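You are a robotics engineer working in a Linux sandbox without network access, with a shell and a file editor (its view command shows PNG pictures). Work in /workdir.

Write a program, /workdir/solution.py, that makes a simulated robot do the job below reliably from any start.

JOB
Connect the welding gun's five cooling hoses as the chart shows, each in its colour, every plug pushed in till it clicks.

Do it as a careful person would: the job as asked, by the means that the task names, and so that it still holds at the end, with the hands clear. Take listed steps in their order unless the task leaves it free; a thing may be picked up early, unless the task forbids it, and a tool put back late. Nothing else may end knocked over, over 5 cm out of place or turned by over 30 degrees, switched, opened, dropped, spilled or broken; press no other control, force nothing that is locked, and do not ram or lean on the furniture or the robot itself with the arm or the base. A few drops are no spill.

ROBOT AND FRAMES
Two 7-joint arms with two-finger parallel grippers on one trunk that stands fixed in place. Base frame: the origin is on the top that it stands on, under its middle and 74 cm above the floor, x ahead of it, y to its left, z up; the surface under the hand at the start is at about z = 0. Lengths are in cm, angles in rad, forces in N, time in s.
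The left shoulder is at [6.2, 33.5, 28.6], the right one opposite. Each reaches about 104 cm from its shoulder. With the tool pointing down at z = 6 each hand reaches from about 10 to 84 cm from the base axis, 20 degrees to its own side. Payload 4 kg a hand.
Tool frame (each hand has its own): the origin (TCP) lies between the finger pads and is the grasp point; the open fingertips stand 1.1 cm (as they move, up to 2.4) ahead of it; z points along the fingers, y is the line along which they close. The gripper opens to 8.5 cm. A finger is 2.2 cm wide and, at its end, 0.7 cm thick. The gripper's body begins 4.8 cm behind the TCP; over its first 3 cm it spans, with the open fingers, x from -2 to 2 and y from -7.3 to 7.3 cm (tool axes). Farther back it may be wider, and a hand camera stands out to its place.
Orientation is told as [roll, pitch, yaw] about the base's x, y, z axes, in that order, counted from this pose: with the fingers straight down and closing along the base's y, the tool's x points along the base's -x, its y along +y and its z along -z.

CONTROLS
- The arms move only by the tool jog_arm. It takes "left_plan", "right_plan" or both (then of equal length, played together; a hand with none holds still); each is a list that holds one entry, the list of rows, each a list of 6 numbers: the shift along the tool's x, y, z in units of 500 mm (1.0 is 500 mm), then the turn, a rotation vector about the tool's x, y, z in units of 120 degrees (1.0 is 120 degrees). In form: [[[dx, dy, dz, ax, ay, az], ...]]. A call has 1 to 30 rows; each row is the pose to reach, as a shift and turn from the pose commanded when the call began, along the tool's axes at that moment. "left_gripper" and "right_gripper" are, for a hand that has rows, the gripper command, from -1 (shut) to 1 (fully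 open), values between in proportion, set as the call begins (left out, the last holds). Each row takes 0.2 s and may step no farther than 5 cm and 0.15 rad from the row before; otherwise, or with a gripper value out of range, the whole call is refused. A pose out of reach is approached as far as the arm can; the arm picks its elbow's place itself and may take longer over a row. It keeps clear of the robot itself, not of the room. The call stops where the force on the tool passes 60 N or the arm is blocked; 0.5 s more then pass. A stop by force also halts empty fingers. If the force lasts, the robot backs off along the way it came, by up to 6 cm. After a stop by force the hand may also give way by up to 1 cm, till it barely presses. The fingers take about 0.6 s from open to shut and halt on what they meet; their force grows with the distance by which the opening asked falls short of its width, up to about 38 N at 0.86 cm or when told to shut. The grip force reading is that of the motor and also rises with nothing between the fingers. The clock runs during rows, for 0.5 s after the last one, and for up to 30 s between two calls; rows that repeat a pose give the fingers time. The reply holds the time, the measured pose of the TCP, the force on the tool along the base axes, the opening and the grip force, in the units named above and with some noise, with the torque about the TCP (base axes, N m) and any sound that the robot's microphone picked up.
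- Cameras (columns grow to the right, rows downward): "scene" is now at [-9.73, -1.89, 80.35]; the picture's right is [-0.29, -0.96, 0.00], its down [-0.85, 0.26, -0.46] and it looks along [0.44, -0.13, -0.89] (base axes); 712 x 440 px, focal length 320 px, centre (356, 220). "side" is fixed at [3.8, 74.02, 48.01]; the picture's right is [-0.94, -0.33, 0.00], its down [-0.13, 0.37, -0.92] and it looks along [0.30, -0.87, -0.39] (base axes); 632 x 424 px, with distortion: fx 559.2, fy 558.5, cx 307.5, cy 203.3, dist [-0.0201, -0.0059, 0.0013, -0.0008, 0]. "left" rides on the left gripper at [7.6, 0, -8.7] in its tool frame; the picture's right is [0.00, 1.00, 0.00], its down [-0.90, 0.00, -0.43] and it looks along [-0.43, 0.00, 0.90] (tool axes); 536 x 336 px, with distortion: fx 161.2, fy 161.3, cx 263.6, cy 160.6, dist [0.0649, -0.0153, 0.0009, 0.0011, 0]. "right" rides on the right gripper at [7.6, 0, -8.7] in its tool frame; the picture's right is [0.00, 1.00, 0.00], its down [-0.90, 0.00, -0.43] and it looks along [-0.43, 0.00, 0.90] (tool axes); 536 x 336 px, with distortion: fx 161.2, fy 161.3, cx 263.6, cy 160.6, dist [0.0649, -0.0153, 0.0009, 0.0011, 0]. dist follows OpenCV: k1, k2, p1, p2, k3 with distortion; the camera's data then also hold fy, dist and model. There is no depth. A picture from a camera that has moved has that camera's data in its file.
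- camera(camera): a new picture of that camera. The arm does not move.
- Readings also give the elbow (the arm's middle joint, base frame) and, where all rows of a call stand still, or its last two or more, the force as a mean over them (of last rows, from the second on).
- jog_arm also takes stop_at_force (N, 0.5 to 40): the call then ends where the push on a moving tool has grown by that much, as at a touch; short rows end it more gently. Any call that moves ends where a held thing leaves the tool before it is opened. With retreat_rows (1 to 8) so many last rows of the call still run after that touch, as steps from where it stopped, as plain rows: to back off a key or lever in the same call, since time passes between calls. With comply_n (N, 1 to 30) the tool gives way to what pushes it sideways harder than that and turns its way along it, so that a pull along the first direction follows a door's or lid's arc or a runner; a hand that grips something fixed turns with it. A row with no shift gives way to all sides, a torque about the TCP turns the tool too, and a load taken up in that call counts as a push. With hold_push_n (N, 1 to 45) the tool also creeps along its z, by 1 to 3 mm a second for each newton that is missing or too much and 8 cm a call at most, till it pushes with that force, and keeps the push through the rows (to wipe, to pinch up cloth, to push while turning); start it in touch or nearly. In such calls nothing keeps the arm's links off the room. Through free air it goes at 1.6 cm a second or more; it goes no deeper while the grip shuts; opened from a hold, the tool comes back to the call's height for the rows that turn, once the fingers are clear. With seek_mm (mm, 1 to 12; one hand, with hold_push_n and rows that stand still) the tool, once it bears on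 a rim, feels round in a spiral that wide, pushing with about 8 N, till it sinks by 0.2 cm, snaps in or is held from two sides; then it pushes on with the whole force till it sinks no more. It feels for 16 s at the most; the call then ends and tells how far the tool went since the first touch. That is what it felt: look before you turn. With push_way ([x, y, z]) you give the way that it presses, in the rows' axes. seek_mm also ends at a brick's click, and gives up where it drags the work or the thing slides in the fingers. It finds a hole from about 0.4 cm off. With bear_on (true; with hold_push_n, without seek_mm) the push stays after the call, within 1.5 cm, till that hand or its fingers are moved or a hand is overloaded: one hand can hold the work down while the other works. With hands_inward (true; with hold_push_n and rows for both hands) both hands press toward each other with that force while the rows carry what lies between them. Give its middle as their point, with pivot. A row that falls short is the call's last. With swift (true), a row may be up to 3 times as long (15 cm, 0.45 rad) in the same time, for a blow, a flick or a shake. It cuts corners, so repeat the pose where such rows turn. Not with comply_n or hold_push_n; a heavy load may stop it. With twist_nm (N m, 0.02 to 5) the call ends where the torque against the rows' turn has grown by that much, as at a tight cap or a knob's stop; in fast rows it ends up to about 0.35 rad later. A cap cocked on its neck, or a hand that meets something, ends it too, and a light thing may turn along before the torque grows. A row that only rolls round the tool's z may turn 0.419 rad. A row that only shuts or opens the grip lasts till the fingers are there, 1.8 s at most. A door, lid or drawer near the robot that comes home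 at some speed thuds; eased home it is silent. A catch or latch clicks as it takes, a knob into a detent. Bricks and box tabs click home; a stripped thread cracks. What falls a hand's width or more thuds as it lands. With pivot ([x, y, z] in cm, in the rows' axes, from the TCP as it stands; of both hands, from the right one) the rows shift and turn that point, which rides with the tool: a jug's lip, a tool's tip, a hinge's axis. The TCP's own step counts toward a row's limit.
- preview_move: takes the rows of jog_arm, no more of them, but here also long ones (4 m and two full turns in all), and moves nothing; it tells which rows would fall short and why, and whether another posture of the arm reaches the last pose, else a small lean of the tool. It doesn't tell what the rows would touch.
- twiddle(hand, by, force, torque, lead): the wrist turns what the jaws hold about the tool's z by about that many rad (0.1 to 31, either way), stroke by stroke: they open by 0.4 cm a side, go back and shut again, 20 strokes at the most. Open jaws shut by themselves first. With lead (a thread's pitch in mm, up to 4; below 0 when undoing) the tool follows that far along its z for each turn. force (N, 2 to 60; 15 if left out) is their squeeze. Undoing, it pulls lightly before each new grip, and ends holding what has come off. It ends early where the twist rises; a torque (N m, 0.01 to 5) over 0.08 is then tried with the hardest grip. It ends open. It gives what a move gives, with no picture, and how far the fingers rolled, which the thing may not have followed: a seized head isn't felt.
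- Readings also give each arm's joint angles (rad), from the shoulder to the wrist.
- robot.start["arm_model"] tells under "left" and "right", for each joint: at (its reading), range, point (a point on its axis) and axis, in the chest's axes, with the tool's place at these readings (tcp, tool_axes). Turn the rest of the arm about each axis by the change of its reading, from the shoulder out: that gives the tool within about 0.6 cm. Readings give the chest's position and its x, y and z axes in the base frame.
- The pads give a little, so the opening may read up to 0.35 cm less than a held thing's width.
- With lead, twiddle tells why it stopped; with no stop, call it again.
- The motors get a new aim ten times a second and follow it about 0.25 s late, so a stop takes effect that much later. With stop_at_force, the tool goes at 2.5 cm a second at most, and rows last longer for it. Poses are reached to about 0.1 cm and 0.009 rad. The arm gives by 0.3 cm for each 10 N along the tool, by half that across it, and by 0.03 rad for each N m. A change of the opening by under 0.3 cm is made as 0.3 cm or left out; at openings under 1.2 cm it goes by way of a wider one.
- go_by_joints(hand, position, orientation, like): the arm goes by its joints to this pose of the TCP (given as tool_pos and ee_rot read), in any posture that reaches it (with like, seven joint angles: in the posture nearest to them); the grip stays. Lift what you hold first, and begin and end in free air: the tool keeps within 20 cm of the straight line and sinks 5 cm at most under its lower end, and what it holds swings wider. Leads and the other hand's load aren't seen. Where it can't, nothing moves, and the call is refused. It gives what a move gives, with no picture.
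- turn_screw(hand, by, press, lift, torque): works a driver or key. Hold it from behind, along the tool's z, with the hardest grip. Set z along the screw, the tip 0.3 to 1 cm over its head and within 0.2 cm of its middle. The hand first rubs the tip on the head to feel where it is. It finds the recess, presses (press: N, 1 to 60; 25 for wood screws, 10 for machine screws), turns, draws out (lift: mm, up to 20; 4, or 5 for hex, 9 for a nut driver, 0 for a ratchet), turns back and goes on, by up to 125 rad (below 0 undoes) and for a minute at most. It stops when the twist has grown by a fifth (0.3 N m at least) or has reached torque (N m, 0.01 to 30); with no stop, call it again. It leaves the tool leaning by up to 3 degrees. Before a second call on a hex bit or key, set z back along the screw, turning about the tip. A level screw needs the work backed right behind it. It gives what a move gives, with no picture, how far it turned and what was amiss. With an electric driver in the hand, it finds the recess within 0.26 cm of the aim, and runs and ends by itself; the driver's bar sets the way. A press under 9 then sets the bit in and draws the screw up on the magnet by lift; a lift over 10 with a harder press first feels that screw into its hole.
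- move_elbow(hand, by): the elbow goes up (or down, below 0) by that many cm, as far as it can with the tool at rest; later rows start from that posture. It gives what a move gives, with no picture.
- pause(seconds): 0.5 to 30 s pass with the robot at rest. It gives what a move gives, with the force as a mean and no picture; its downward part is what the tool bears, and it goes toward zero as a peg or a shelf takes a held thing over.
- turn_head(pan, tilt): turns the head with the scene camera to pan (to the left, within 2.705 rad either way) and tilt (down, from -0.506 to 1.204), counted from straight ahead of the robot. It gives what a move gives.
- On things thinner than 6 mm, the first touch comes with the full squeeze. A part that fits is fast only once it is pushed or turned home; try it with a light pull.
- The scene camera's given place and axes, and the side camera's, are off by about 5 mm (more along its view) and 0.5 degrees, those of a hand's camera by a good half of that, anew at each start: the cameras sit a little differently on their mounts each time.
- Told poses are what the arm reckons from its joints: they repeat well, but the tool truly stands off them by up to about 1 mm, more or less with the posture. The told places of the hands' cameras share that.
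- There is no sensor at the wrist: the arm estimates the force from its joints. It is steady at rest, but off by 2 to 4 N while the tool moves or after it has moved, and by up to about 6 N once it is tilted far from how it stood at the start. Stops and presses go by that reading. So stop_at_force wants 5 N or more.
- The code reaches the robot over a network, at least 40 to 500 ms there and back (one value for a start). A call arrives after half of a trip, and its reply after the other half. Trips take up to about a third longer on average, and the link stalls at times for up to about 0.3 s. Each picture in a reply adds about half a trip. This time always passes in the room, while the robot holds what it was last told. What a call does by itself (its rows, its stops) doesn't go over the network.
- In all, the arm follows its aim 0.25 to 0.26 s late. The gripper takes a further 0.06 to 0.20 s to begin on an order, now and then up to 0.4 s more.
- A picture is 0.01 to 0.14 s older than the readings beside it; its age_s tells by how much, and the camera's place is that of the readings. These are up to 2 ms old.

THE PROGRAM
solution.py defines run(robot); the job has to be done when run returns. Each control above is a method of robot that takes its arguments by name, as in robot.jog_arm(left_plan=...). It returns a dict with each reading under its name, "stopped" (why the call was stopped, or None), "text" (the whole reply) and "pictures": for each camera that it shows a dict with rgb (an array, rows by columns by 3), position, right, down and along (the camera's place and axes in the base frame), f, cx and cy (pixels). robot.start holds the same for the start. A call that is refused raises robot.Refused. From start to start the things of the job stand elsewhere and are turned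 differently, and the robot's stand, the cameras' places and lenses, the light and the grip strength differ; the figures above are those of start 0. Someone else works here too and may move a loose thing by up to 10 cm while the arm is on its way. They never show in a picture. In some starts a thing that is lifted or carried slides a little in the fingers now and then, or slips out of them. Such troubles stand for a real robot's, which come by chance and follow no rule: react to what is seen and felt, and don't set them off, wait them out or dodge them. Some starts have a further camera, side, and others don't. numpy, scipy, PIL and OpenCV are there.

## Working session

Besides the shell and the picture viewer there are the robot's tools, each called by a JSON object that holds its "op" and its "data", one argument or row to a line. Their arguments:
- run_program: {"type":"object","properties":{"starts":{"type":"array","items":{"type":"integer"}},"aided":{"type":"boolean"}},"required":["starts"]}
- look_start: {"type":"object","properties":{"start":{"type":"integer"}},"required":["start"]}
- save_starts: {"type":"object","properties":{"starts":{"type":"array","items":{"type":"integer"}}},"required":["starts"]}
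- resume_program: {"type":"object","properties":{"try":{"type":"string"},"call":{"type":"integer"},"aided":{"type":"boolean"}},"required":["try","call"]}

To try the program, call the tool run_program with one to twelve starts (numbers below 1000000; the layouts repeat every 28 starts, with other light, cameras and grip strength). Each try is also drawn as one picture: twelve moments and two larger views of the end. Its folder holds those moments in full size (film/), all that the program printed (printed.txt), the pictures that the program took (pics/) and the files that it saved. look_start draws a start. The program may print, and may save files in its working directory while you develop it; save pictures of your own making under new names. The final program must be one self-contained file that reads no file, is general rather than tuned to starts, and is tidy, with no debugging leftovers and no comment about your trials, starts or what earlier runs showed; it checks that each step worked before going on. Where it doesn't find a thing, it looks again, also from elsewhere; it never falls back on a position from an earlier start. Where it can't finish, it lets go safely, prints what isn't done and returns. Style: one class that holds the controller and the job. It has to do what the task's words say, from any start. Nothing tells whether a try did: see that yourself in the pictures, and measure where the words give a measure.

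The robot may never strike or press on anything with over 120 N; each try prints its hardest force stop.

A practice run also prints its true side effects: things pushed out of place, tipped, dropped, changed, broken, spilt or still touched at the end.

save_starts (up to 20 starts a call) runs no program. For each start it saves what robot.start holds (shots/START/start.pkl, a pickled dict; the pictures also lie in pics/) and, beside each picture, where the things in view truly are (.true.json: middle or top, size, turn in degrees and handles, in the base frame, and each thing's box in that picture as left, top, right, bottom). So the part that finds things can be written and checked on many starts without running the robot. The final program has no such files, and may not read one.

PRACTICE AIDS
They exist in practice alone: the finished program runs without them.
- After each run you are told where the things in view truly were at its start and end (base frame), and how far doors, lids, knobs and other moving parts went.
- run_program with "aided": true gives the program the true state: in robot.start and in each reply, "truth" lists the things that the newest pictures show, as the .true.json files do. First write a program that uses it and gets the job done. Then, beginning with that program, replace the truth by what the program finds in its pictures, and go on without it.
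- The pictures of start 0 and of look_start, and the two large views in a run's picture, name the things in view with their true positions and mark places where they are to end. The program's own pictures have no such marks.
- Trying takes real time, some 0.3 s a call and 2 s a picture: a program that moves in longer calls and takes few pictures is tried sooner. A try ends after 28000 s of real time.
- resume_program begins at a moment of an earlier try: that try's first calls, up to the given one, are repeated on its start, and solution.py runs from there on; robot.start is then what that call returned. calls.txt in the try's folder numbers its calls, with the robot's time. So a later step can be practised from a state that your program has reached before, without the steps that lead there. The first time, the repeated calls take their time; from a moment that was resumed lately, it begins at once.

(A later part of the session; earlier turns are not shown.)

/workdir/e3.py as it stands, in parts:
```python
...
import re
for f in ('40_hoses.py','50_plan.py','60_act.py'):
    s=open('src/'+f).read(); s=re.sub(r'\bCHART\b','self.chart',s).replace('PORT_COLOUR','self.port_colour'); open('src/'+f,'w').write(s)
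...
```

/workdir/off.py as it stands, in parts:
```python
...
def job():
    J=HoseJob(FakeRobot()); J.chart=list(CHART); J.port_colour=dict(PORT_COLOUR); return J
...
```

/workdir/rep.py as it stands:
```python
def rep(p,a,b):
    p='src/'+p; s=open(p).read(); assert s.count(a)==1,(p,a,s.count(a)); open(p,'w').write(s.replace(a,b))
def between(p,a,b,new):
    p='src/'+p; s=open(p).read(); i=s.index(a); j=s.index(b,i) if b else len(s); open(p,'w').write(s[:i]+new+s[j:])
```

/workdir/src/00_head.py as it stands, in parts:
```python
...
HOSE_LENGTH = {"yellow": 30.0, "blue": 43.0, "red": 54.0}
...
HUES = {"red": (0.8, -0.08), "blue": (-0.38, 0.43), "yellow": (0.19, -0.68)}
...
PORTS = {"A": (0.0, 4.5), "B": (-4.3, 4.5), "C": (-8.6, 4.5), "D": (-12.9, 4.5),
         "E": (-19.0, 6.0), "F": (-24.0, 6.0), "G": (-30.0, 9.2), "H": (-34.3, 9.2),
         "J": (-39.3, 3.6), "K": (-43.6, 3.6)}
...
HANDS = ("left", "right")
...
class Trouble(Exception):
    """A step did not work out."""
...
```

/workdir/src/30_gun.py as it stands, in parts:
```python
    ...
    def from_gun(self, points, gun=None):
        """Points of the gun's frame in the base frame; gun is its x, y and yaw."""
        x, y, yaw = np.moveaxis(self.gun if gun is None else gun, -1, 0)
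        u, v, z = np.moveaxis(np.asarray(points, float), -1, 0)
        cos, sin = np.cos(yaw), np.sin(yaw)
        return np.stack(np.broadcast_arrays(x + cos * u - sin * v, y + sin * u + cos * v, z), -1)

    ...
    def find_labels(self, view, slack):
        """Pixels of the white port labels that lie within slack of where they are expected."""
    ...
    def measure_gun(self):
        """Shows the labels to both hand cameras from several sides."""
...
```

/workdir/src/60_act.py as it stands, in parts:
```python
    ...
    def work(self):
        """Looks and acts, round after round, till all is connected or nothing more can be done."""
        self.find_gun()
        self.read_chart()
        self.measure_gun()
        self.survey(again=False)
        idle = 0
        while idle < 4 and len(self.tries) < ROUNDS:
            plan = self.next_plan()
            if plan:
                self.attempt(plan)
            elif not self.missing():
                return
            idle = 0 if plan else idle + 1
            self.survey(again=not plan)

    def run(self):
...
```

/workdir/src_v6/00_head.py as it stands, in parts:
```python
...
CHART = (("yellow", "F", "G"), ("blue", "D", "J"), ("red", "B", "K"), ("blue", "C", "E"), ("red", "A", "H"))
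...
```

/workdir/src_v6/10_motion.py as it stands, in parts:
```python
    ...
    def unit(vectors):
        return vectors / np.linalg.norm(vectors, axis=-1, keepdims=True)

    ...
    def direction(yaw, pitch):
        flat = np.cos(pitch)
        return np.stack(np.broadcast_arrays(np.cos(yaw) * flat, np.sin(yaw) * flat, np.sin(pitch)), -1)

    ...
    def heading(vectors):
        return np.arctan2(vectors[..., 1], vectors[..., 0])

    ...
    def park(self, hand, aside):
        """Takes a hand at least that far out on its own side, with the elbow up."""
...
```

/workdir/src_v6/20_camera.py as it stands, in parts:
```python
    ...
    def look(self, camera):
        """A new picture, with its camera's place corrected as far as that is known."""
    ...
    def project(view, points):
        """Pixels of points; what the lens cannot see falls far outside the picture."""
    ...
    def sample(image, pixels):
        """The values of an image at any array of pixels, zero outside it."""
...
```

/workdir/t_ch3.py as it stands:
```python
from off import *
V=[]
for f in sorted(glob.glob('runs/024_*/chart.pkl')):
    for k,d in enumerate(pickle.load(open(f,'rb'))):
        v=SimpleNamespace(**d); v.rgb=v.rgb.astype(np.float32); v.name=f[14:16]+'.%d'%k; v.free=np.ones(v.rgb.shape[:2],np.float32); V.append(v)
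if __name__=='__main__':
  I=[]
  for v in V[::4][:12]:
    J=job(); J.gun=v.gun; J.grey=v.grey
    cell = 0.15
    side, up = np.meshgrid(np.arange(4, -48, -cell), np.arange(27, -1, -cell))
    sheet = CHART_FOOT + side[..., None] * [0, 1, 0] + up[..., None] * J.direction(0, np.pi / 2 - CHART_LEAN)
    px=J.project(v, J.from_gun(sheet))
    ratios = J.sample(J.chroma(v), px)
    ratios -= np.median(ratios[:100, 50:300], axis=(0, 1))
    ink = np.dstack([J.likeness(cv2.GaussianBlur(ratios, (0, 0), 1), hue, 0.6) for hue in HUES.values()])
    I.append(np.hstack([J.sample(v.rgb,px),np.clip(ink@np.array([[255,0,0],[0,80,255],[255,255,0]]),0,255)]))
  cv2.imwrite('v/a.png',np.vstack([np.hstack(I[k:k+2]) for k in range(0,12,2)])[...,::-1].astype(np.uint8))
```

View /workdir/v/a.png

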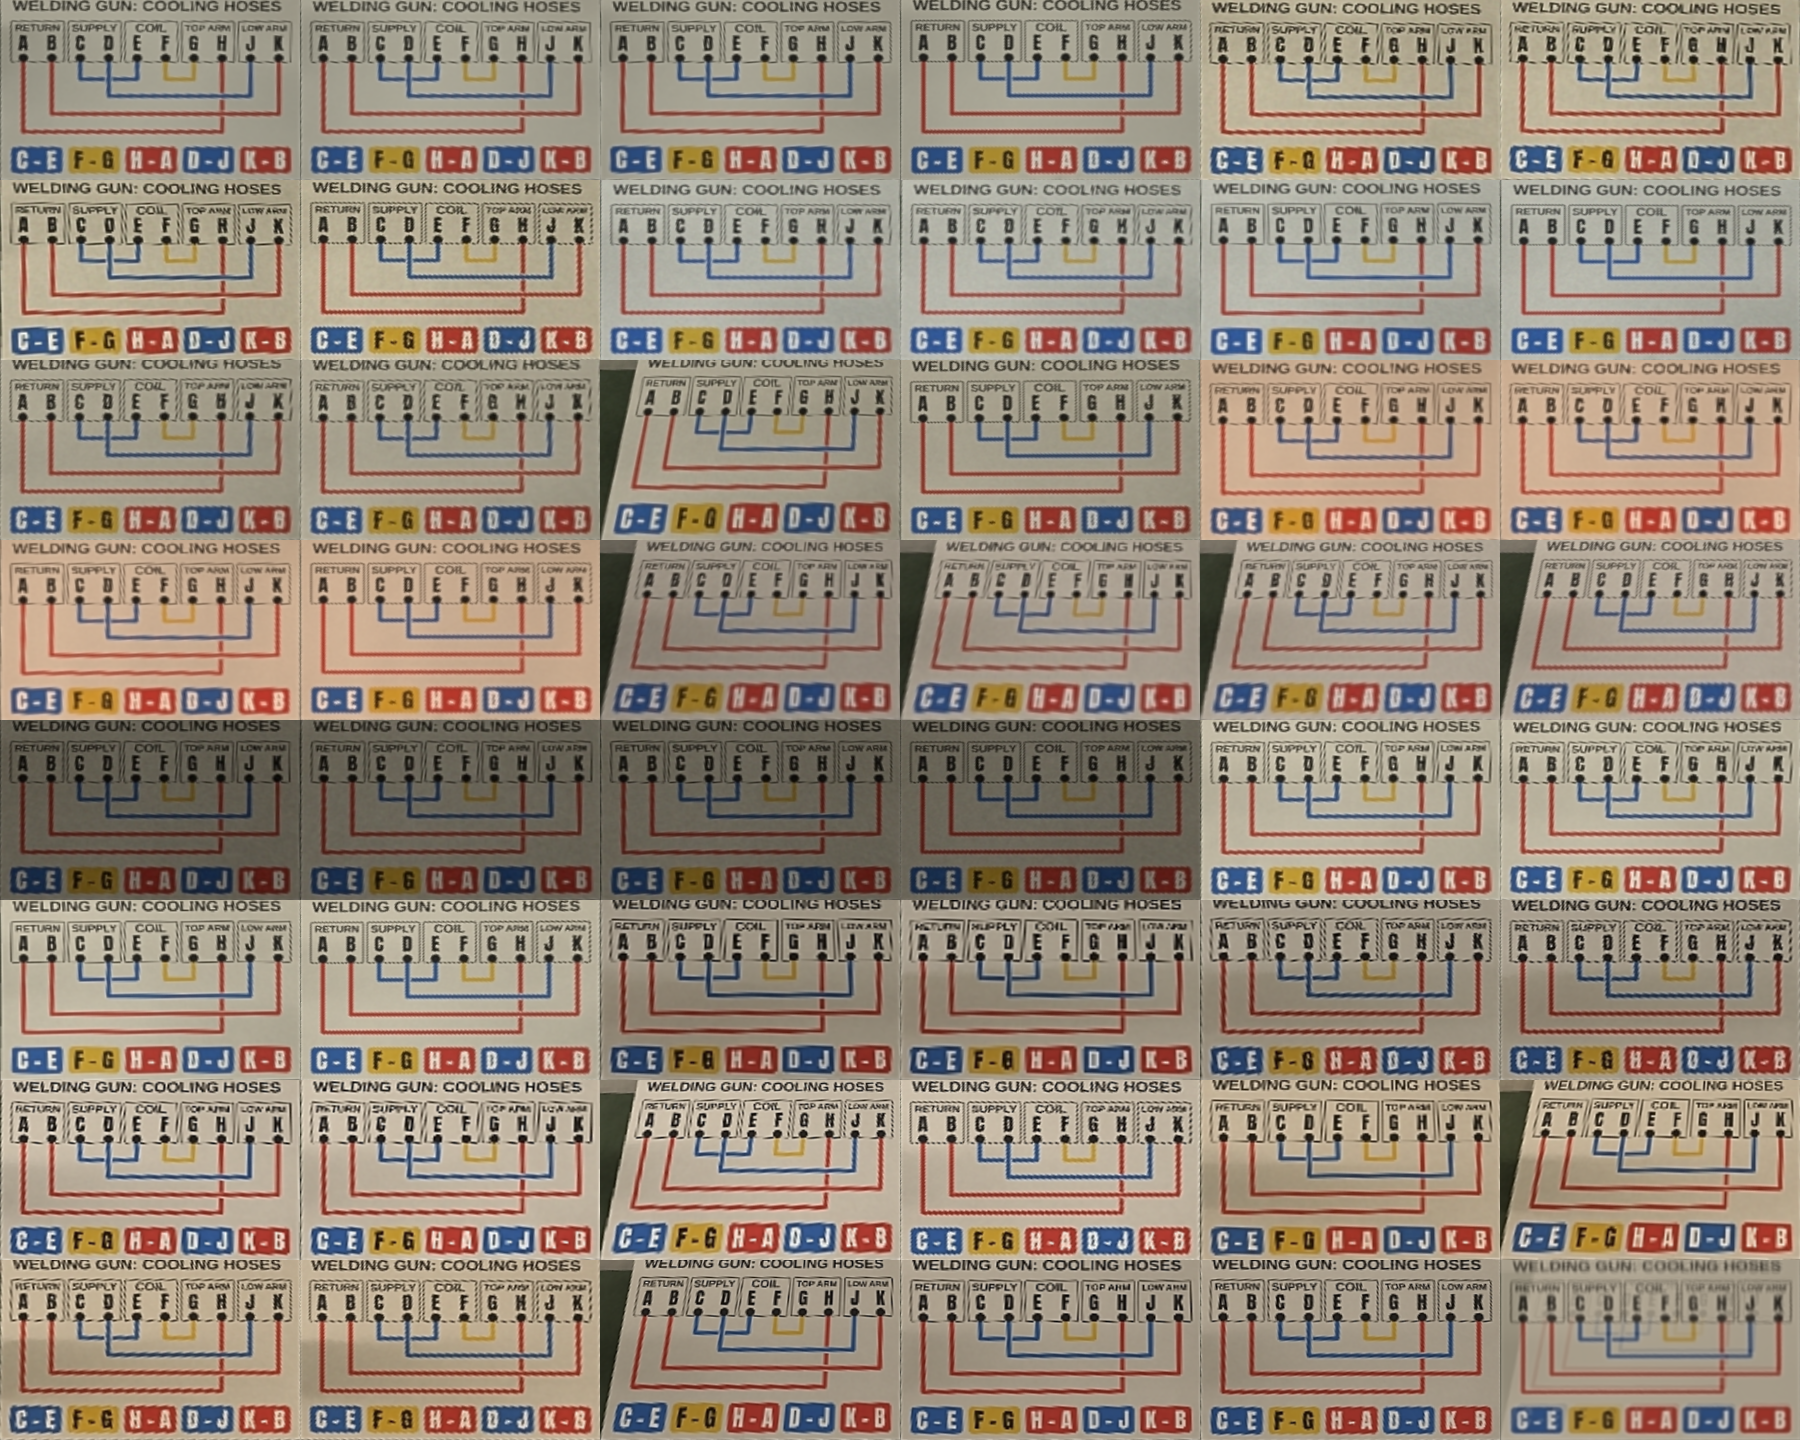

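```bash
cd /workdir && python - <<'E'
from rep import *
between('30_gun.py','    def chart_lines(self, view):','    def find_labels(','''    def chart_sheet(self, view):
        """The chart as seen squarely, in its own grid, placed by the lower corners of its white sheet."""
        side, up = np.meshgrid(np.arange(6, -50, -0.15), np.arange(24, -4, -0.15))
        plane = CHART_FOOT + side[..., None] * [0, 1, 0] + up[..., None] * self.direction(0, np.pi / 2 - CHART_LEAN)
        rgb = self.sample(view.rgb, self.project(view, self.from_gun(plane)))
        paper = cv2.threshold(np.uint8(rgb[..., 2]), 0, 1, cv2.THRESH_OTSU)[1]
        labels = cv2.connectedComponents(cv2.morphologyEx(paper, cv2.MORPH_OPEN, np.ones((3, 3))))[1]
        cells = np.argwhere(labels == np.bincount(labels.ravel(), paper.ravel()).argmax())[:, ::-1]
        left, right = cells[(cells @ [[-1, 1], [1, 1]]).argmax(0)]
        across, down = (right - left) / CHART_GRID[0]
        warp = np.column_stack([(across, down), (-down, across), left - CHART_GRID[1] * np.array([-down, across])])
        return cv2.warpAffine(rgb, warp, CHART_GRID, flags=cv2.INTER_LINEAR | cv2.WARP_INVERSE_MAP)

    def chart_lines(self, view):
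        """The hoses that the chart shows, as colour, left port and right port: each line has a corner under both."""
        rgb = cv2.GaussianBlur(self.chart_sheet(view), (0, 0), 1.5)
        shade = np.log((cv2.medianBlur(np.uint8(rgb), 41) + 6.0) / (rgb + 6))
        ink = np.clip(shade.max(-1), 0, None)
        above, below = np.roll(ink, 8, 0), np.roll(ink, -8, 0)
        corners = np.stack([np.minimum(above, np.roll(ink, -way, 1)) - below - np.roll(ink, way, 1)
                            for way in (10, -10)], -1)
        ends = []
        for name, column in zip(PORTS, CHART_DOTS):
            strip = corners[CHART_ROWS, column - 5:column + 6]
            row, aside, closes = np.unravel_index(strip.argmax(), strip.shape)
            red, green, blue = np.median(shade[CHART_ROWS.start:, column - 5 + aside][:row + 1], axis=0)
            colour = max(HUES, key=lambda colour: self.unit(np.array(HUES[colour])) @ [green - red, green - blue])
            ends.append((name, row, colour, closes))
            self.dbg.append((strip.max(), row, aside-5))
        hoses = []
        for number, (left, depth, colour, closes) in enumerate(ends):
            rights = [name for name, row, *kind in ends[number:] if abs(row - depth) < 8 and kind == [colour, 1]]
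            if rights and not closes:
                hoses.append((colour, left, rights[0]))
        return hoses

    def read_chart(self):
        """Reads the chart and orders the hoses so that they tangle little: the shortest, then the low ones."""
        bearing = self.heading(self.from_gun(CHART_FOOT - [0, 22, 0]))
        for aside, pan, tilt in ((45, 0, 0.9), (55, 0, 0.7), (55, 0.35, 0.9), (55, -0.35, 0.9), (55, 0, 0.5)):
            for hand in HANDS:
                self.park(hand, aside)
            self.now = self.robot.turn_head(pan=bearing + pan, tilt=tilt)
            hoses = self.chart_lines(self.look("scene"))
            if sorted(name for _, *names in hoses for name in names) == sorted(PORTS):
                shortest = min(HOSE_LENGTH, key=HOSE_LENGTH.get)
                self.chart = sorted(hoses, key=lambda row: (
                    row[0] != shortest, max(PORTS[name][1] for name in row[1:]), HOSE_LENGTH[row[0]]))
                self.port_colour = {name: colour for colour, *names in hoses for name in names}
                return
        raise Trouble("the chart could not be read")

''')
between('00_head.py','# The chart behind the gun','# Boxes to keep out','''# The chart behind the gun: a point of its lower edge and how far it leans back; then a grid laid over it,
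# the columns of the ports' dots in that grid, and the rows in which the lines run.
CHART_FOOT, CHART_LEAN = np.array([13.4, 0.0, 11.6]), 0.44
CHART_GRID, CHART_DOTS, CHART_ROWS = (300, 150), np.linspace(23, 278, len(PORTS)).astype(int), slice(38, 110)

''')
E
cat > t_ch5.py <<'E'
from t_ch3 import *
I=[]
for v in V:
    J=job(); J.gun=v.gun; I.append(J.chart_sheet(v))
I[-1]=np.mean(I,0)
cv2.imwrite('v/a.png',np.vstack([np.hstack(I[k:k+6]) for k in range(0,48,6)])[...,::-1].astype(np.uint8))
m=I[-1].mean(2); r=m[34:46].mean(0); print([k for k in range(5,295) if r[k]==r[k-5:k+6].min()])
c=m[:,21:25].mean(1); print([k for k in range(5,145) if c[k]==c[k-4:k+5].min()])
c=m[:,175:182].mean(1); print([k for k in range(5,145) if c[k]==c[k-4:k+5].min()], c[95:130].round())
E
python t_ch5.py
```

```text
[5, 11, 21, 33, 50, 80, 93, 100, 108, 116, 123, 136, 166, 194, 213, 223, 242, 252, 262, 270, 281]
[13, 62, 86, 96, 105, 116, 127, 140]
[6, 11, 17, 38, 48, 57, 68, 77, 86, 97, 106, 118, 124, 138] [110.  84.  81. 100. 131. 155. 162. 159. 157. 156. 155. 155. 156. 156. 156. 156. 157. 159. 159. 157. 152. 148. 145. 144. 145. 145. 146. 146. 145. 145. 145. 146. 146. 147. 147.]
```

View /workdir/v/a.png

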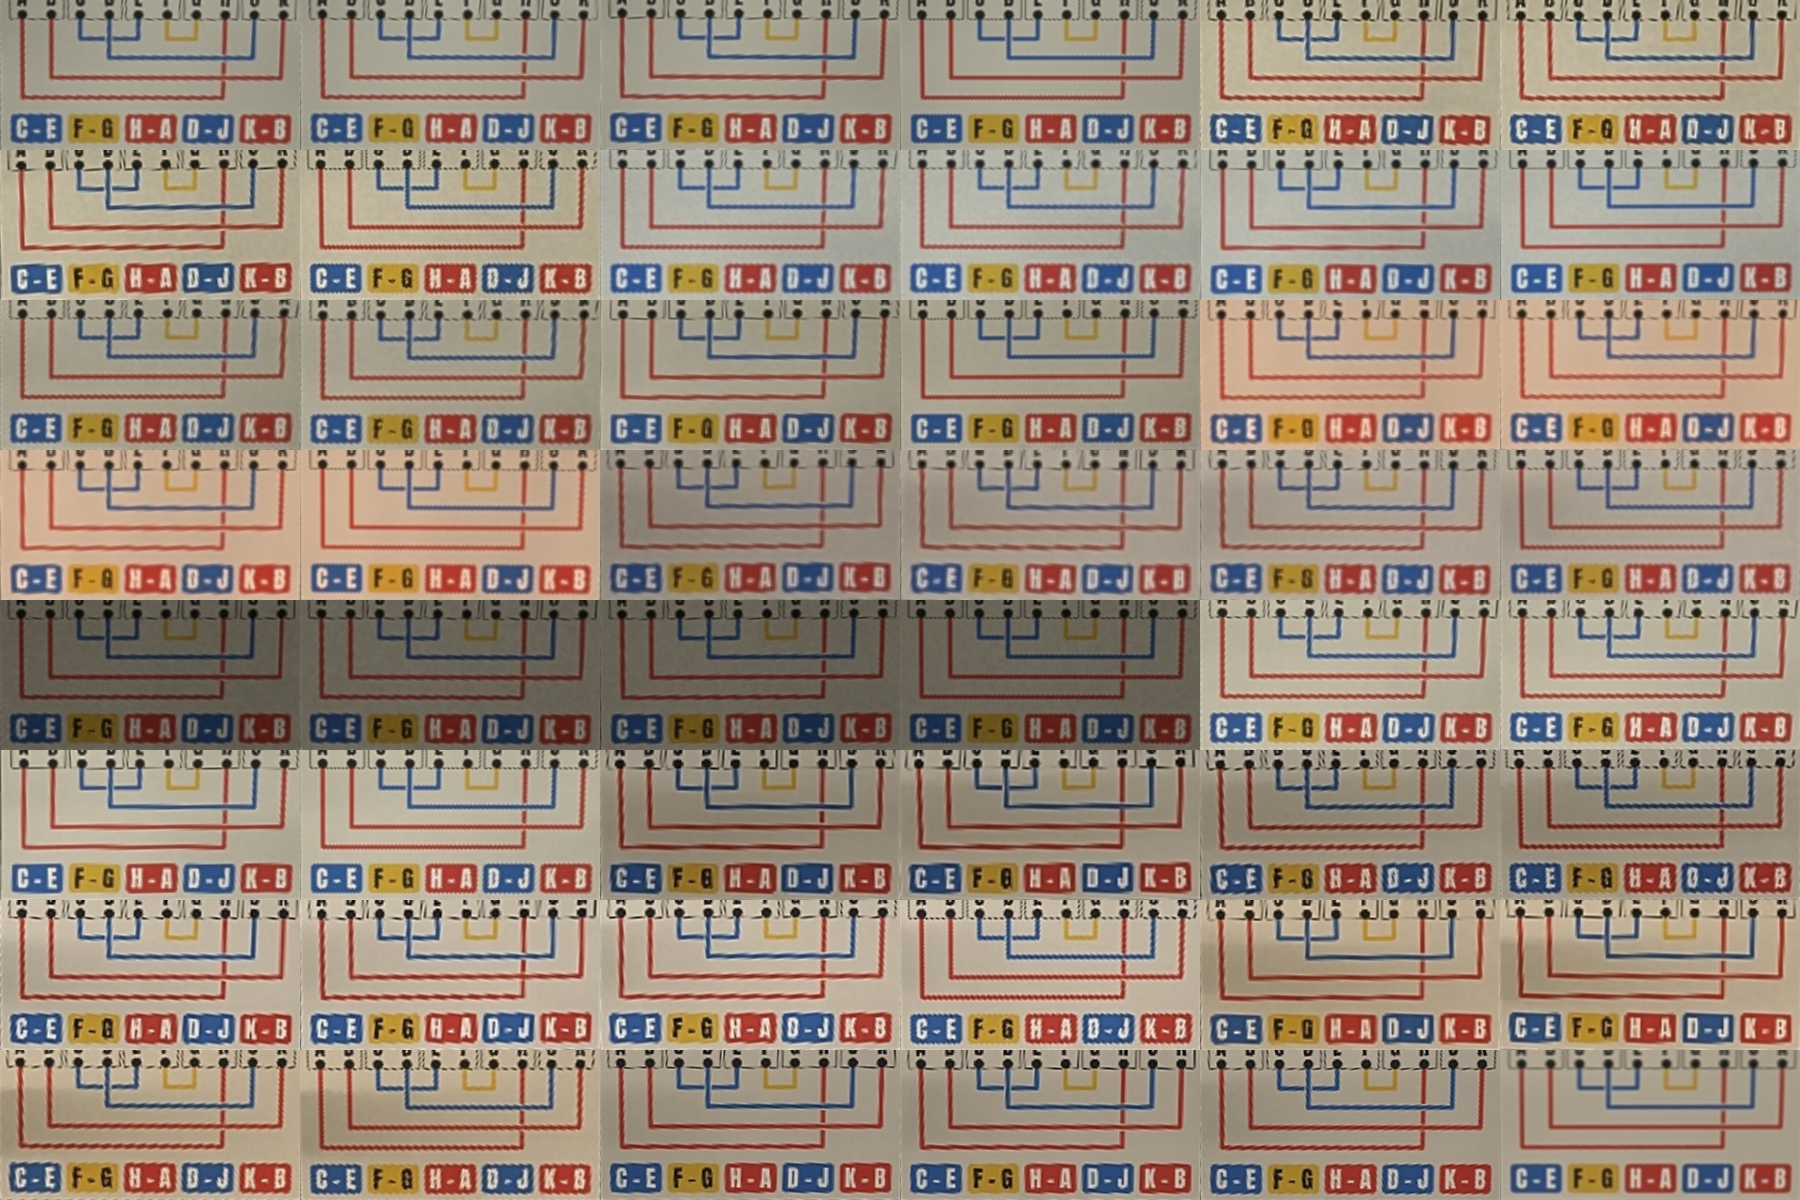

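```bash
cd /workdir && python - <<'E'
from rep import *
rep('00_head.py','np.linspace(23, 278, len(PORTS)).astype(int), slice(38, 110)','np.linspace(22, 282, len(PORTS)).astype(int), slice(28, 104)')
E
cat > t_ch4.py <<'E'
from t_ch3 import *
bad=0; D=[]
for v in V:
    J=job(); J.dbg=[]; J.gun=v.gun; h=J.chart_lines(v); ok=set(h)==set(CHART); bad+=not ok; D.append(J.dbg)
    if not ok: print(v.name,ok,*[c[0]+a+b for c,a,b in h],np.array(J.dbg).T)
D=np.array(D); print('bad',bad,D.min(0).T,D.max(0).T,sep='\n')
r=np.random.default_rng(0); n=w=inv=0
for v in V:
    rgb=v.rgb
    for k in range(12):
        J=job(); J.dbg=[]; J.gun=v.gun+r.normal(size=3)*[1.0,1.0,0.02]
        v.rgb=np.clip(cv2.GaussianBlur(rgb,(0,0),r.uniform(0.1,0.9))*r.uniform(0.6,1.4)*r.uniform(0.85,1.15,3)+r.normal(size=rgb.shape)*r.uniform(0,5),0,255).astype(np.float32)
        h=J.chart_lines(v); valid=sorted(x for _,*ns in h for x in ns)==sorted(PORTS); n+=1; inv+=not valid; w+=valid and set(h)!=set(CHART)
        if set(h)!=set(CHART): print(v.name,valid,J.gun-v.gun,*[c[0]+a+b for c,a,b in h],np.array(J.dbg).T[[0,2]].ravel())
print(n,'invalid',inv,'wrong',w)
E
python t_ch4.py
```

```text
bad
0
[[ 0.43  0.45  0.47  0.43  0.41  0.31  0.34  0.44  0.45  0.46]
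 [67.   47.    8.   27.    8.    8.    8.   67.   27.   47.  ]
 [-2.   -2.   -3.   -2.   -2.   -3.   -2.   -3.   -3.   -3.  ]]
[[ 0.86  0.84  0.84  0.87  0.78  0.61  0.61  0.82  0.88  0.83]
 [70.   50.   11.   30.   11.   11.   11.   70.   31.   51.  ]
 [ 1.    2.    2.    2.    3.    1.    2.    0.    1.    0.  ]]
38.3 False [-1.04  1.49  0.06] rBK bCE bDJ yFG [ 0.52  0.56  0.59  0.56  0.51  0.41  0.43  0.52  0.53  0.53 -3.   -3.   -5.   -4.   -5.   -5.   -4.    5.   -4.   -4.  ]
61.0 False [-1.    1.58  0.05] rBK bCE bDJ yFG [ 0.45  0.42  0.44  0.4   0.35  0.28  0.33  0.36  0.46  0.42 -3.   -3.   -4.   -3.   -3.   -5.   -3.    5.   -4.   -5.  ]
61.0 False [1.25 0.54 0.04] rBK bCE bDJ yFG [ 0.56  0.62  0.65  0.61  0.57  0.39  0.43  0.58  0.63  0.63 -2.   -2.   -4.   -3.   -4.   -5.   -3.    5.   -4.   -5.  ]
61.1 False [ 1.56 -0.84  0.04] rBK bCE bDJ yFG [ 0.67  0.75  0.65  0.73  0.66  0.38  0.42  0.63  0.68  0.77 -3.   -3.   -5.   -5.   -5.   -4.   -3.    5.   -4.   -3.  ]
66.3 False [-1.03 -0.15  0.05] rBK bCE bDJ yFG [ 0.49  0.53  0.51  0.49  0.45  0.38  0.39  0.49  0.5   0.5  -1.   -2.   -3.   -4.   -3.   -5.   -3.    5.   -4.   -4.  ]
86.0 False [-1.05  1.11 -0.06] rAH rBK bCE yFG [ 0.63  0.67  0.73  0.67  0.61  0.48  0.46  0.6   0.64  0.62  2.    4.    5.   -5.    5.    5.    5.    1.    3.    2.  ]
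87.0 False [1.75 0.25 0.06] rBK bCE bDJ yFG [ 0.39  0.51  0.58  0.53  0.51  0.31  0.37  0.57  0.55  0.58 -2.   -5.   -5.   -5.   -5.   -5.   -5.    4.   -5.   -5.  ]
87.0 False [0.33 0.02 0.02] rBK bCE bDH yFG [ 0.52  0.67  0.82  0.77  0.73  0.48  0.52  0.65  0.79  0.75  0.   -3.   -3.   -3.   -3.   -4.   -2.    5.   -3.   -4.  ]
87.0 False [ 2.1  -0.32  0.02] rBK bCE bDJ yFG [ 0.45  0.62  0.76  0.71  0.61  0.44  0.48  0.5   0.67  0.68  0.   -1.   -3.   -3.   -3.   -4.   -3.    5.   -3.   -4.  ]
87.1 False [-0.2   1.45  0.06] rBK bCE bDJ yFG [ 0.83  0.69  0.68  0.64  0.6   0.46  0.42  0.7   0.66  0.82 -3.   -4.   -5.   -5.   -5.   -5.   -5.    4.   -5.   -5.  ]
87.3 False [ 0.29 -2.09  0.03] rBK bCE bDJ yFG [ 0.69  0.78  0.73  0.72  0.74  0.51  0.51  0.66  0.74  0.7  -1.   -2.   -4.   -4.   -4.   -4.   -4.    5.   -4.   -4.  ]
87.3 False [0.52 0.69 0.03] rBK bCE bDJ yFG [ 0.67  0.74  0.71  0.75  0.8   0.47  0.46  0.67  0.76  0.67 -2.   -2.   -4.   -3.   -4.   -4.   -5.    5.   -4.   -4.  ]
88.1 False [-0.87  0.1  -0.  ] yAB bCF [ 0.62  0.59  1.01  0.13  0.85  0.84  0.14  0.81  0.45  0.16  5.    1.    4.   -5.    1.    5.    5.   -2.    4.    5.  ]
576 invalid 13 wrong 0
```

```bash
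cd /workdir && python - <<'E'
from rep import *
rep('30_gun.py','column - 5:column + 6]','column - 7:column + 8]')
rep('30_gun.py','column - 5 + aside]','column - 7 + aside]')
rep('30_gun.py','aside-5','aside-7')
rep('60_act.py','''        self.read_chart()
        self.measure_gun()
''','''        self.measure_gun()
        self.read_chart()
''')
E
python t_ch4.py | tail -8; grep -l "Stopped\|Traceback" runs/*/printed.txt | tail; grep -h "Stopped" runs/01[5-9]*/printed.txt runs/02*/printed.txt | cut -c1-200
```

```text
97.0 False [ 0.96 -0.55  0.02] rBK bCE bDJ yFG [ 0.77  0.74  0.72  0.75  0.72  0.56  0.57  0.71  0.8   0.77 -1.   -1.   -2.   -2.   -2.   -2.   -2.    7.   -2.   -3.  ]
97.1 False [-0.73  0.4   0.02] rBK bCE bDJ yFG [ 0.77  0.74  0.77  0.83  0.76  0.53  0.54  0.73  0.81  0.77 -1.    0.   -1.   -2.   -1.   -2.   -1.    7.   -2.   -2.  ]
97.2 False [0.41 1.71 0.03] rBK bCE bDJ yFG [ 0.76  0.84  0.81  0.83  0.8   0.62  0.6   0.83  0.89  0.84 -2.   -1.   -2.   -2.   -2.   -2.   -2.    7.   -2.   -2.  ]
97.2 False [-1.25  1.09  0.03] rBK bCE bDJ yFG [ 0.71  0.79  0.79  0.79  0.72  0.6   0.58  0.77  0.81  0.79 -1.   -1.   -2.   -2.   -2.   -3.   -2.    7.   -2.   -3.  ]
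97.2 False [ 1.17 -0.84  0.03] rBK bCE bDJ yFG [ 0.68  0.79  0.76  0.81  0.77  0.61  0.59  0.77  0.84  0.76 -2.   -1.   -2.   -2.   -2.   -3.   -3.    7.   -3.   -3.  ]
97.2 False [-0.46 -0.63  0.02] rBK bCE bDJ yFG [ 0.52  0.58  0.58  0.57  0.51  0.48  0.45  0.55  0.64  0.59 -1.    0.   -2.   -2.   -1.   -3.   -2.    7.   -2.   -3.  ]
97.3 False [-0.43 -0.42  0.01] rBK bCE bDJ yFG [ 0.56  0.58  0.59  0.59  0.52  0.45  0.45  0.5   0.61  0.52 -1.   -1.   -1.   -1.   -1.   -2.   -1.    7.   -2.   -3.  ]
576 invalid 119 wrong 0
runs/003_start0/printed.txt
runs/009_start2/printed.txt
runs/009_start3/printed.txt
```

```bash
cd /workdir && cat src/40_hoses.py
```

```text
    # --------------------------------------------------------- hoses and plugs

    def support(self, views, points, unseen=0.0):
        """From 0 to 1 for each colour: how well the pictures agree on a hose at each point."""
        total, seen = 0, 0
        for view in views:
            hues = self.hues_at(view, points)
            covered = np.minimum(hues[..., :3].sum(-1, keepdims=True), 1)
            total, seen = total + 0.45 * hues[..., :3] + 0.55 * covered, seen + hues[..., 3:]
        return (total + unseen * np.maximum(2 - seen, 0)) / np.maximum(seen, 2)

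    def cloud(self, views, points, least):
        """Those of the points that lie in a hose, and its colour's number at each."""
        misses = np.zeros(len(points))
        for view in views:
            hues = self.hues_at(view, points)
            misses += np.maximum(hues[:, 3] - 2 * hues[:, :3].sum(1), 0)
            points, misses = points[misses < 2.3], misses[misses < 2.3]
        support = self.support(views, points)
        solid = (support.max(1) > least) & (self.gun_distance(points) > 0.7)
        return points[solid], support[solid].argmax(1)

    def bench_grid(self, step, heights):
        grid = np.stack(np.meshgrid(np.arange(-self.gun[0] - 4, 8, step), np.arange(-74, 17, step), heights), -1)
        return self.from_gun(grid.reshape(-1, 3)).astype(np.float32)

    def plug_misfit(self, view, colour, at, axis, along, across):
        """How the picture differs from plugs at these poses, at spots along and across each one."""
        ray = at - view.origin
        distance = np.linalg.norm(ray, axis=-1, keepdims=True)
        cos = (ray * axis).sum(-1, keepdims=True) / distance
        sin = np.sqrt(np.maximum(1 - cos ** 2, 0.01))
        side = np.cross(ray, axis) / (distance * sin)
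        blur = 0.5 * distance / view.focal[0]
        cover = {}
        for part, (low, high, radius) in PLUG_PARTS.items():
            bulge = np.sqrt(np.maximum(radius ** 2 - across ** 2, 0)) * np.abs(cos) / sin
            inside = np.minimum(along - low, high - along) + bulge
            cover[part] = expit((radius - np.abs(across)) / blur) * expit(inside * sin / blur)
        nipple, sleeve, ferrule, hose = cover.values()
        own = np.where(cos < 0, (sleeve + (1 - sleeve) * (1 - ferrule) * hose) * (1 - nipple),
                       hose + (1 - hose) * (1 - ferrule) * sleeve)
        brass = np.where(cos < 0, nipple, nipple * (1 - sleeve))
        spots = at[..., None, :] + along[:, None] * axis[..., None, :] + across[:, None] * side[..., None, :]
        hues = self.hues_at(view, spots)
        seen, mine, yellow = hues[..., 3], hues[..., COLOURS.index(colour)], hues[..., COLOURS.index("yellow")]
        if colour == "yellow":
            shown, wanted = np.stack([mine, 0 * mine]), np.stack([np.minimum(own + 0.85 * brass, 1), 0 * mine])
        else:
            shown, wanted = np.stack([mine, yellow * (along > 1) * (np.abs(across) < 0.75)]), np.stack([own, 0.85 * brass])
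        foreign = np.clip(hues[..., :3].sum(-1) - shown.sum(0), 0, 1)
        weight = seen * sin * (1 - 0.8 * foreign)
        return (shown - wanted * seen) * weight, wanted * weight

    def plug_score(self, views, colour, at, axis, step=0.3, front=3.9):
        """From 1 down: how well the pictures show plugs at these poses, as far forward as front."""
        along, across = np.meshgrid(np.arange(-3.5, front, 1.3 * step), np.arange(-1.2, 1.21, step))
        wrong, mass = 0, 0
        for view in views:
            misfit, wanted = self.plug_misfit(view, colour, at, axis, along.ravel(), across.ravel())
            wrong += (np.where(misfit > 0, 0.6, 1) * misfit ** 2).sum((0, -1))
            mass += (wanted ** 2).sum((0, -1))
        return 1 - wrong / (mass + 1e-6) - np.exp(-mass * step ** 2 / 0.4)

    @staticmethod
    def plug(colour, at, axis, score=0.0):
        return SimpleNamespace(colour=colour, at=at, axis=axis, score=score, port=None, mate=None)

    def fit_plug(self, views, guess, step=0.3, firm=(0.3, 0.3, 0.3, 0.3, 10), frame=np.eye(3)):
        """The plug that fits best near a guess; firm holds its x, y, z, yaw and pitch in that frame."""
        along, across = np.meshgrid(np.arange(-2.9, 3.7, step), np.arange(-1.2, 1.21, step))
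        pointing = guess.axis @ frame
        start = np.r_[guess.at @ frame, self.heading(pointing), np.arcsin(pointing[2])]

        def poses(states):
            return states[..., :3] @ frame.T, self.direction(states[..., 3], states[..., 4]) @ frame.T

        def misfit(states):
            at, axis = poses(states)
            parts = [self.plug_misfit(view, guess.colour, at, axis, along.ravel(), across.ravel())[0]
                     for view in views]
            aloft = at[:, 2:] - SLEEVE_RADIUS - 0.7 * np.abs(axis[:, 2:])
            resting = 5 * np.where(aloft < 0, aloft, np.tanh(aloft))
            return np.hstack([*np.concatenate(parts) * step / 0.3, (states - start) * firm, resting])

        state, nudges = start.copy(), np.diag([0.08, 0.08, 0.08, 0.04, 0.04])
        for _ in range(14):
            errors = misfit(state + np.vstack([np.zeros(5), nudges, -nudges]))
            slopes = (errors[1:6] - errors[6:]) / 2
            change = np.linalg.solve(slopes @ slopes.T + 0.02 * np.eye(5), -slopes @ errors[0])
            state += np.clip(change, -4, 4) @ nudges
            if np.abs(change).max() < 0.05:
                break
        return self.plug(guess.colour, *poses(state), self.plug_score(views, guess.colour, *poses(state)))

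    def plug_in_port(self, name):
        """The plug that the survey shows in a port, or None."""
        shorts = np.arange(-0.3, 1.7, 0.03)
        at, axis = np.broadcast_arrays(self.at_port(name, shorts), self.direction(self.gun[2], 0))
        scores = self.plug_score(self.views, self.port_colour[name], at, axis, 0.2, front=0.2)
        best = scores.argmax()
        if scores[best] < 0.5:
            return None
        plug = self.plug(self.port_colour[name], at[best], axis[best], 1.0)
        plug.port, plug.short = name, shorts[best]
        return plug

    def loose_plugs(self, points, colour, most):
        """The plugs that the survey shows among a colour's points: thick places at which their shape fits."""
        number = COLOURS.index(colour)
        ring = self.direction(np.arange(8) * np.pi / 4, 0)
        inner, outer = (self.support(self.views, points[:, None] + radius * ring)[..., number]
                        for radius in (0.55, 1.5))
        thick = inner.mean(1) + np.minimum(inner, np.roll(inner, 4, 1)).min(1) - np.median(outer, 1)
        thick += self.support(self.views, points)[:, number] - 0.03 * points[:, 2]
        seeds = np.zeros((0, 3))
        for point in points[np.argsort(-thick)[:1500]]:
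            if len(seeds) < 20 * (most + 1) and (np.abs(seeds - point).max(1) > 0.7).all():
                seeds = np.vstack([seeds, point])
        axes = self.direction(np.arange(20) * np.pi / 10, 0)
        scores = self.plug_score(self.views, colour, *np.broadcast_arrays(seeds[:, None], axes), 0.6)
        guesses = [self.plug(colour, seed, axes[row.argmax()], row.max()) for seed, row in zip(seeds, scores)]
        fits = [self.fit_plug(self.views, guess) for guess in self.distinct(guesses, 1.0)[:3 * most + 3]]
        fits = [plug for plug in fits if plug.score > 0.6 and self.gun_distance(plug.at) > 0.6]
        return self.distinct(fits, 1.3, list(self.seated.values()))[:most + 2]

    @staticmethod
    def distinct(plugs, apart, known=()):
        """The best of each group of plugs that stand for the same one; low ones are likelier."""
        kept = list(known)
        for plug in sorted(plugs, key=lambda plug: 0.02 * plug.at[2] - plug.score):
            if all(np.linalg.norm((plug.at - other.at) * [1, 1, 0.5]) > apart for other in kept):
                kept.append(plug)
        return kept[len(known):]

    @staticmethod
    def overlap(points, route):
        """For each point, the cost of lying where another hose runs."""
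        dense = np.vstack([route, (route[1:] + route[:-1]) / 2])
        return 3 * np.maximum(1 - cdist(points, dense).min(1, initial=np.inf) / 0.8, 0)

    def courses(self, plug, whole=False, taken=np.zeros((0, 3))):
        """The likeliest courses of the hose from a plug, to just short of its middle or whole, and their costs."""
        number = COLOURS.index(plug.colour)
        count = int(HOSE_LENGTH[plug.colour] / 3)
        step = HOSE_LENGTH[plug.colour] / (2 * count + 1)
        turns = np.array(list(itertools.product((0, -0.14, 0.14, -0.3, 0.3, -0.55, 0.55),
                                                (0, -0.2, 0.2, -0.45, 0.45))))
        paths = (plug.at + FERRULE_END * plug.axis)[None, None]
        heading = np.array([[self.heading(-plug.axis), -np.arcsin(plug.axis[2])]])
        cost = np.zeros(1)
        for _ in range(2 * count + 1 if whole else count):
            heading = (heading[:, None] + turns).reshape(-1, 2)
            parent = np.repeat(np.arange(len(paths)), len(turns))
            stride = step * self.direction(*heading.T)
            ends = paths[parent, -1] + stride
            shown = self.support(self.views, np.stack([ends, ends - stride / 2]), unseen=0.5)[..., number]
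            shown = np.maximum(shown, 0.55 * (self.box_distance(ends, *STAND) < 1))
            cost = (cost[:, None] + BEND_COST * (turns ** 2).sum(1)).ravel() + 2 * ((1 - shown) ** 2).sum(0)
            cost += 8 * np.maximum(HOSE_RADIUS - ends[:, 2], 0) ** 2 + 0.01 * ends[:, 2] + self.overlap(ends, taken)
            best = self.varied(cost, ends, heading[:, 0])
            paths, heading, cost = np.hstack([paths[parent[best]], ends[best, None]]), heading[best], cost[best]
        return SimpleNamespace(paths=paths, cost=cost, step=step)

    @staticmethod
    def varied(cost, ends, yaw):
        """The cheap courses to go on with, without too many that end at the same place."""
        order = np.argsort(cost)
        fine = np.floor(np.column_stack([ends / 0.45, yaw / 0.35])) @ [1e9, 1e6, 1e3, 1]
        order = order[np.sort(np.unique(fine[order], return_index=True)[1])]
        coarse = np.floor(ends[order, :2] / 2.0) @ [1e3, 1]
        grouped = np.argsort(coarse, kind="stable")
        rank = np.arange(len(order)) - np.searchsorted(coarse[grouped], coarse[grouped])
        return order[grouped][np.argsort(cost[order[grouped]] + 1.2 * rank)[:300]]

    def far_end(self, plug, taken):
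        """The plug at which a hose ends if it is followed all the way; its score is zero if it does not show."""
        whole = self.courses(plug, True, taken)
        cost = whole.cost + whole.paths[:, -1, 2]
        likely = np.repeat(np.argsort(cost)[:60], 3)
        ends = whole.paths[likely, -1]
        axis = self.unit((ends - whole.paths[likely, -2]) * [1, 1, 0])
        at = ends + (np.tile([-1, 0, 1], 60)[:, None] - FERRULE_END) * axis
        at[:, 2] = np.maximum(at[:, 2], SLEEVE_RADIUS)
        best = (self.plug_score(self.views, plug.colour, at, axis, 0.4) - 0.03 * cost[likely]).argmax()
        guess = self.plug(plug.colour, at[best], axis[best])
        fit = self.fit_plug(self.views, guess)
        return fit if fit.score > 0.5 and np.linalg.norm(fit.at - guess.at) < 1.5 else guess

    def join(self, ends):
        """The best hose made of the half courses from two plugs."""
        one, other = (plug.halves for plug in ends)
        gap = other.paths[None, :, -1] - one.paths[:, None, -1]
        span = np.linalg.norm(gap, axis=-1) + 1e-6
        out, back = (self.unit(half.paths[:, -1] - half.paths[:, -2]) for half in (one, other))
        bends = 2 * (2 - (gap * (out[:, None] - back)).sum(-1) / span)
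        cost = one.cost[:, None] + other.cost + BEND_COST * bends + ((span - one.step) / 0.5) ** 2
        first, second = np.unravel_index(cost.argmin(), cost.shape)
        middle = (one.paths[first, -1] + other.paths[second, -1]) / 2
        return SimpleNamespace(ends=ends, cost=cost.min(), route=np.vstack([one.paths[first], middle, other.paths[second, ::-1]]))

    def match(self, ends, count):
        """The likeliest hoses between these plugs, one or up to two; plugs that were a pair before tend to stay so."""
        for plug in ends:
            if not hasattr(plug, "halves"):
                plug.halves = self.courses(plug)
        hoses = [self.join(pair) for pair in itertools.combinations(ends, 2)]
        trust = 40 if sum(bool(plug.port) for plug in ends) > 2 else 8
        for hose in hoses:
            worth = np.interp([plug.score for plug in hose.ends], (0.45, CREDIBLE, 0.88), (18, 27, 57)).sum()
            charted = any({plug.port for plug in hose.ends} == set(names) for _, *names in self.chart)
            moved = np.linalg.norm(self.pairs - [plug.at for plug in hose.ends], axis=2).sum(1).min(initial=np.inf)
            hose.gain = worth + trust * charted + 18 * np.exp(-moved / 4) - hose.cost
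        choices = [(0, [])] + [(hose.gain, [hose]) for hose in hoses]
        for one, other in itertools.combinations(hoses, 2):
            if count > 1 and len(set(map(id, one.ends + other.ends))) == 4:
                choices.append((one.gain + other.gain - self.overlap(one.route, other.route).sum(), [one, other]))
        return max(choices, key=lambda choice: choice[0])[1]

    def pair_up(self, ends, count):
        """Makes that many hoses of one colour's plugs and gives back the plugs that are real."""
        hoses = self.match(ends, count)
        credible = [plug for plug in ends if plug.score > CREDIBLE]
        clear = [hose for hose in hoses if hose.cost < 22 and min(plug.score for plug in hose.ends) > CREDIBLE]
        if len(clear) < count:
            taken, settled = (clear[0].route, clear[0].ends) if clear else (np.zeros((0, 3)), ())
            far = [self.far_end(plug, taken) for plug in credible if all(plug is not end for end in settled)]
            ends = ends + self.distinct(far, 2.0, credible)
            hoses = self.match(ends, count)
        for plug in ends:
            plug.course = plug.halves.paths[plug.halves.cost.argmin()]
        for hose in hoses:
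            (one, other), half = hose.ends, len(hose.route) // 2 + 1
            one.mate, one.course, other.mate, other.course = other, hose.route[:half], one, hose.route[::-1][:half]
        kept = [plug for plug in ends if plug.mate or plug.port]
        return kept + [plug for plug in credible if not (plug.mate or plug.port)][:max(2 * count - len(kept), 0)]

    def outline(self, plug):
        """A plug and its half of the hose as balls: x, y, z, radius."""
        along = np.array([2.6, 1.9, 1.0, 0.5, 0.0, -0.5, -1.0, -1.8])
        radii = np.where(np.abs(along) < SLEEVE_HALF, SLEEVE_RADIUS, HOSE_RADIUS)
        marks = np.arange(len(plug.course))
        hose = [np.interp(np.arange(0, marks[-1], 0.34), marks, values) for values in plug.course.T]
        return np.vstack([np.column_stack([plug.at + along[:, None] * plug.axis, radii]),
                          np.column_stack([*hose, np.full_like(hose[0], HOSE_RADIUS)])])

    def read_survey(self):
        """Finds the plugs, the hoses and all that is in the fingers' way in the survey's pictures."""
        self.seated = {name: plug for name in PORTS if (plug := self.plug_in_port(name))}
        self.clicked &= {name for name, plug in self.seated.items() if plug.short < 0.35}
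        self.first_short = {name: self.first_short.get(name, self.seated[name].short) for name in self.clicked}
        points, colours = self.cloud(self.views, self.bench_grid(0.4, np.arange(0.8, 11.5, 0.4)), 0.6)
        self.plugs = []
        for number, colour in enumerate(COLOURS):
            count = list(self.port_colour.values()).count(colour)
            ends = [plug for plug in self.seated.values() if plug.colour == colour]
            if len(ends) < count and (colours == number).any():
                ends += self.loose_plugs(points[colours == number], colour, count - len(ends))
            self.plugs += self.pair_up(ends, count // 2)
        pairs = [(plug.at, plug.mate.at) for plug in self.plugs if plug.mate and min(plug.score, plug.mate.score) > CREDIBLE]
        self.pairs = np.vstack([self.pairs, np.reshape(pairs, (-1, 2, 3))])
        lying = self.cloud(self.views, self.bench_grid(0.25, HOSE_RADIUS), 0.8)[0]
        for balls in map(self.outline, self.plugs):
            lying = lying[(cdist(lying[:, :2], balls[:, :2]) - balls[:, 3]).min(1) > 0.35]
        self.untraced = np.column_stack([lying, np.full(len(lying), 0.2)])

    def choose_outlooks(self):
        """For each hand, stances whose pictures together fix a hose well, wherever and however it lies."""
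        points = np.vstack([self.bench_grid(6.0, (1.0, 6.0)), *[self.at_port(name, np.arange(2)) for name in PORTS]])
        points = points[self.room_distance(points) > 0]
        options = {}
        for hand in HANDS:
            stances = self.camera_stances(hand, (18, -8, 28, -0.3, -0.2, -0.2),
                                          (self.gun[0] - 2, 40, 35, 1.7, 0.35, 0.2), 900)
            stances = stances[stances[:, 2] > TRAVEL_HEIGHT]
            rays, seen = self.sight(stances, points)
            across = self.unit(np.cross(rays[:, :, None], np.eye(3)[:2]))
            across *= (seen / np.linalg.norm(rays, axis=-1))[..., None, None]
            options[hand] = stances, across[..., None] * across[..., None, :]
        known, outlooks = np.eye(3) / 4000, {hand: [] for hand in HANDS}
        for hand in HANDS * SURVEY_PICTURES:
            stances, gains = options[hand]
            best = (np.linalg.det(known + gains) ** -0.5 @ [1, 2]).sum(1).argmin()
            known = known + gains[best]
            outlooks[hand].append(stances[best])
        return outlooks

    def survey(self, again):
        """Looks the bench over; again adds pictures from other places to those of the last survey."""
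        if again or not self.outlooks:
            self.outlooks = self.choose_outlooks()
        self.views = self.views[-2 * SURVEY_PICTURES:] if again else []
        for hand in sorted(HANDS, key=lambda hand: SIDE[hand] * (self.stance(hand)[1] - self.gun[1] + 22)):
            self.views += self.look_from(hand, self.outlooks[hand])
        self.read_survey()
```

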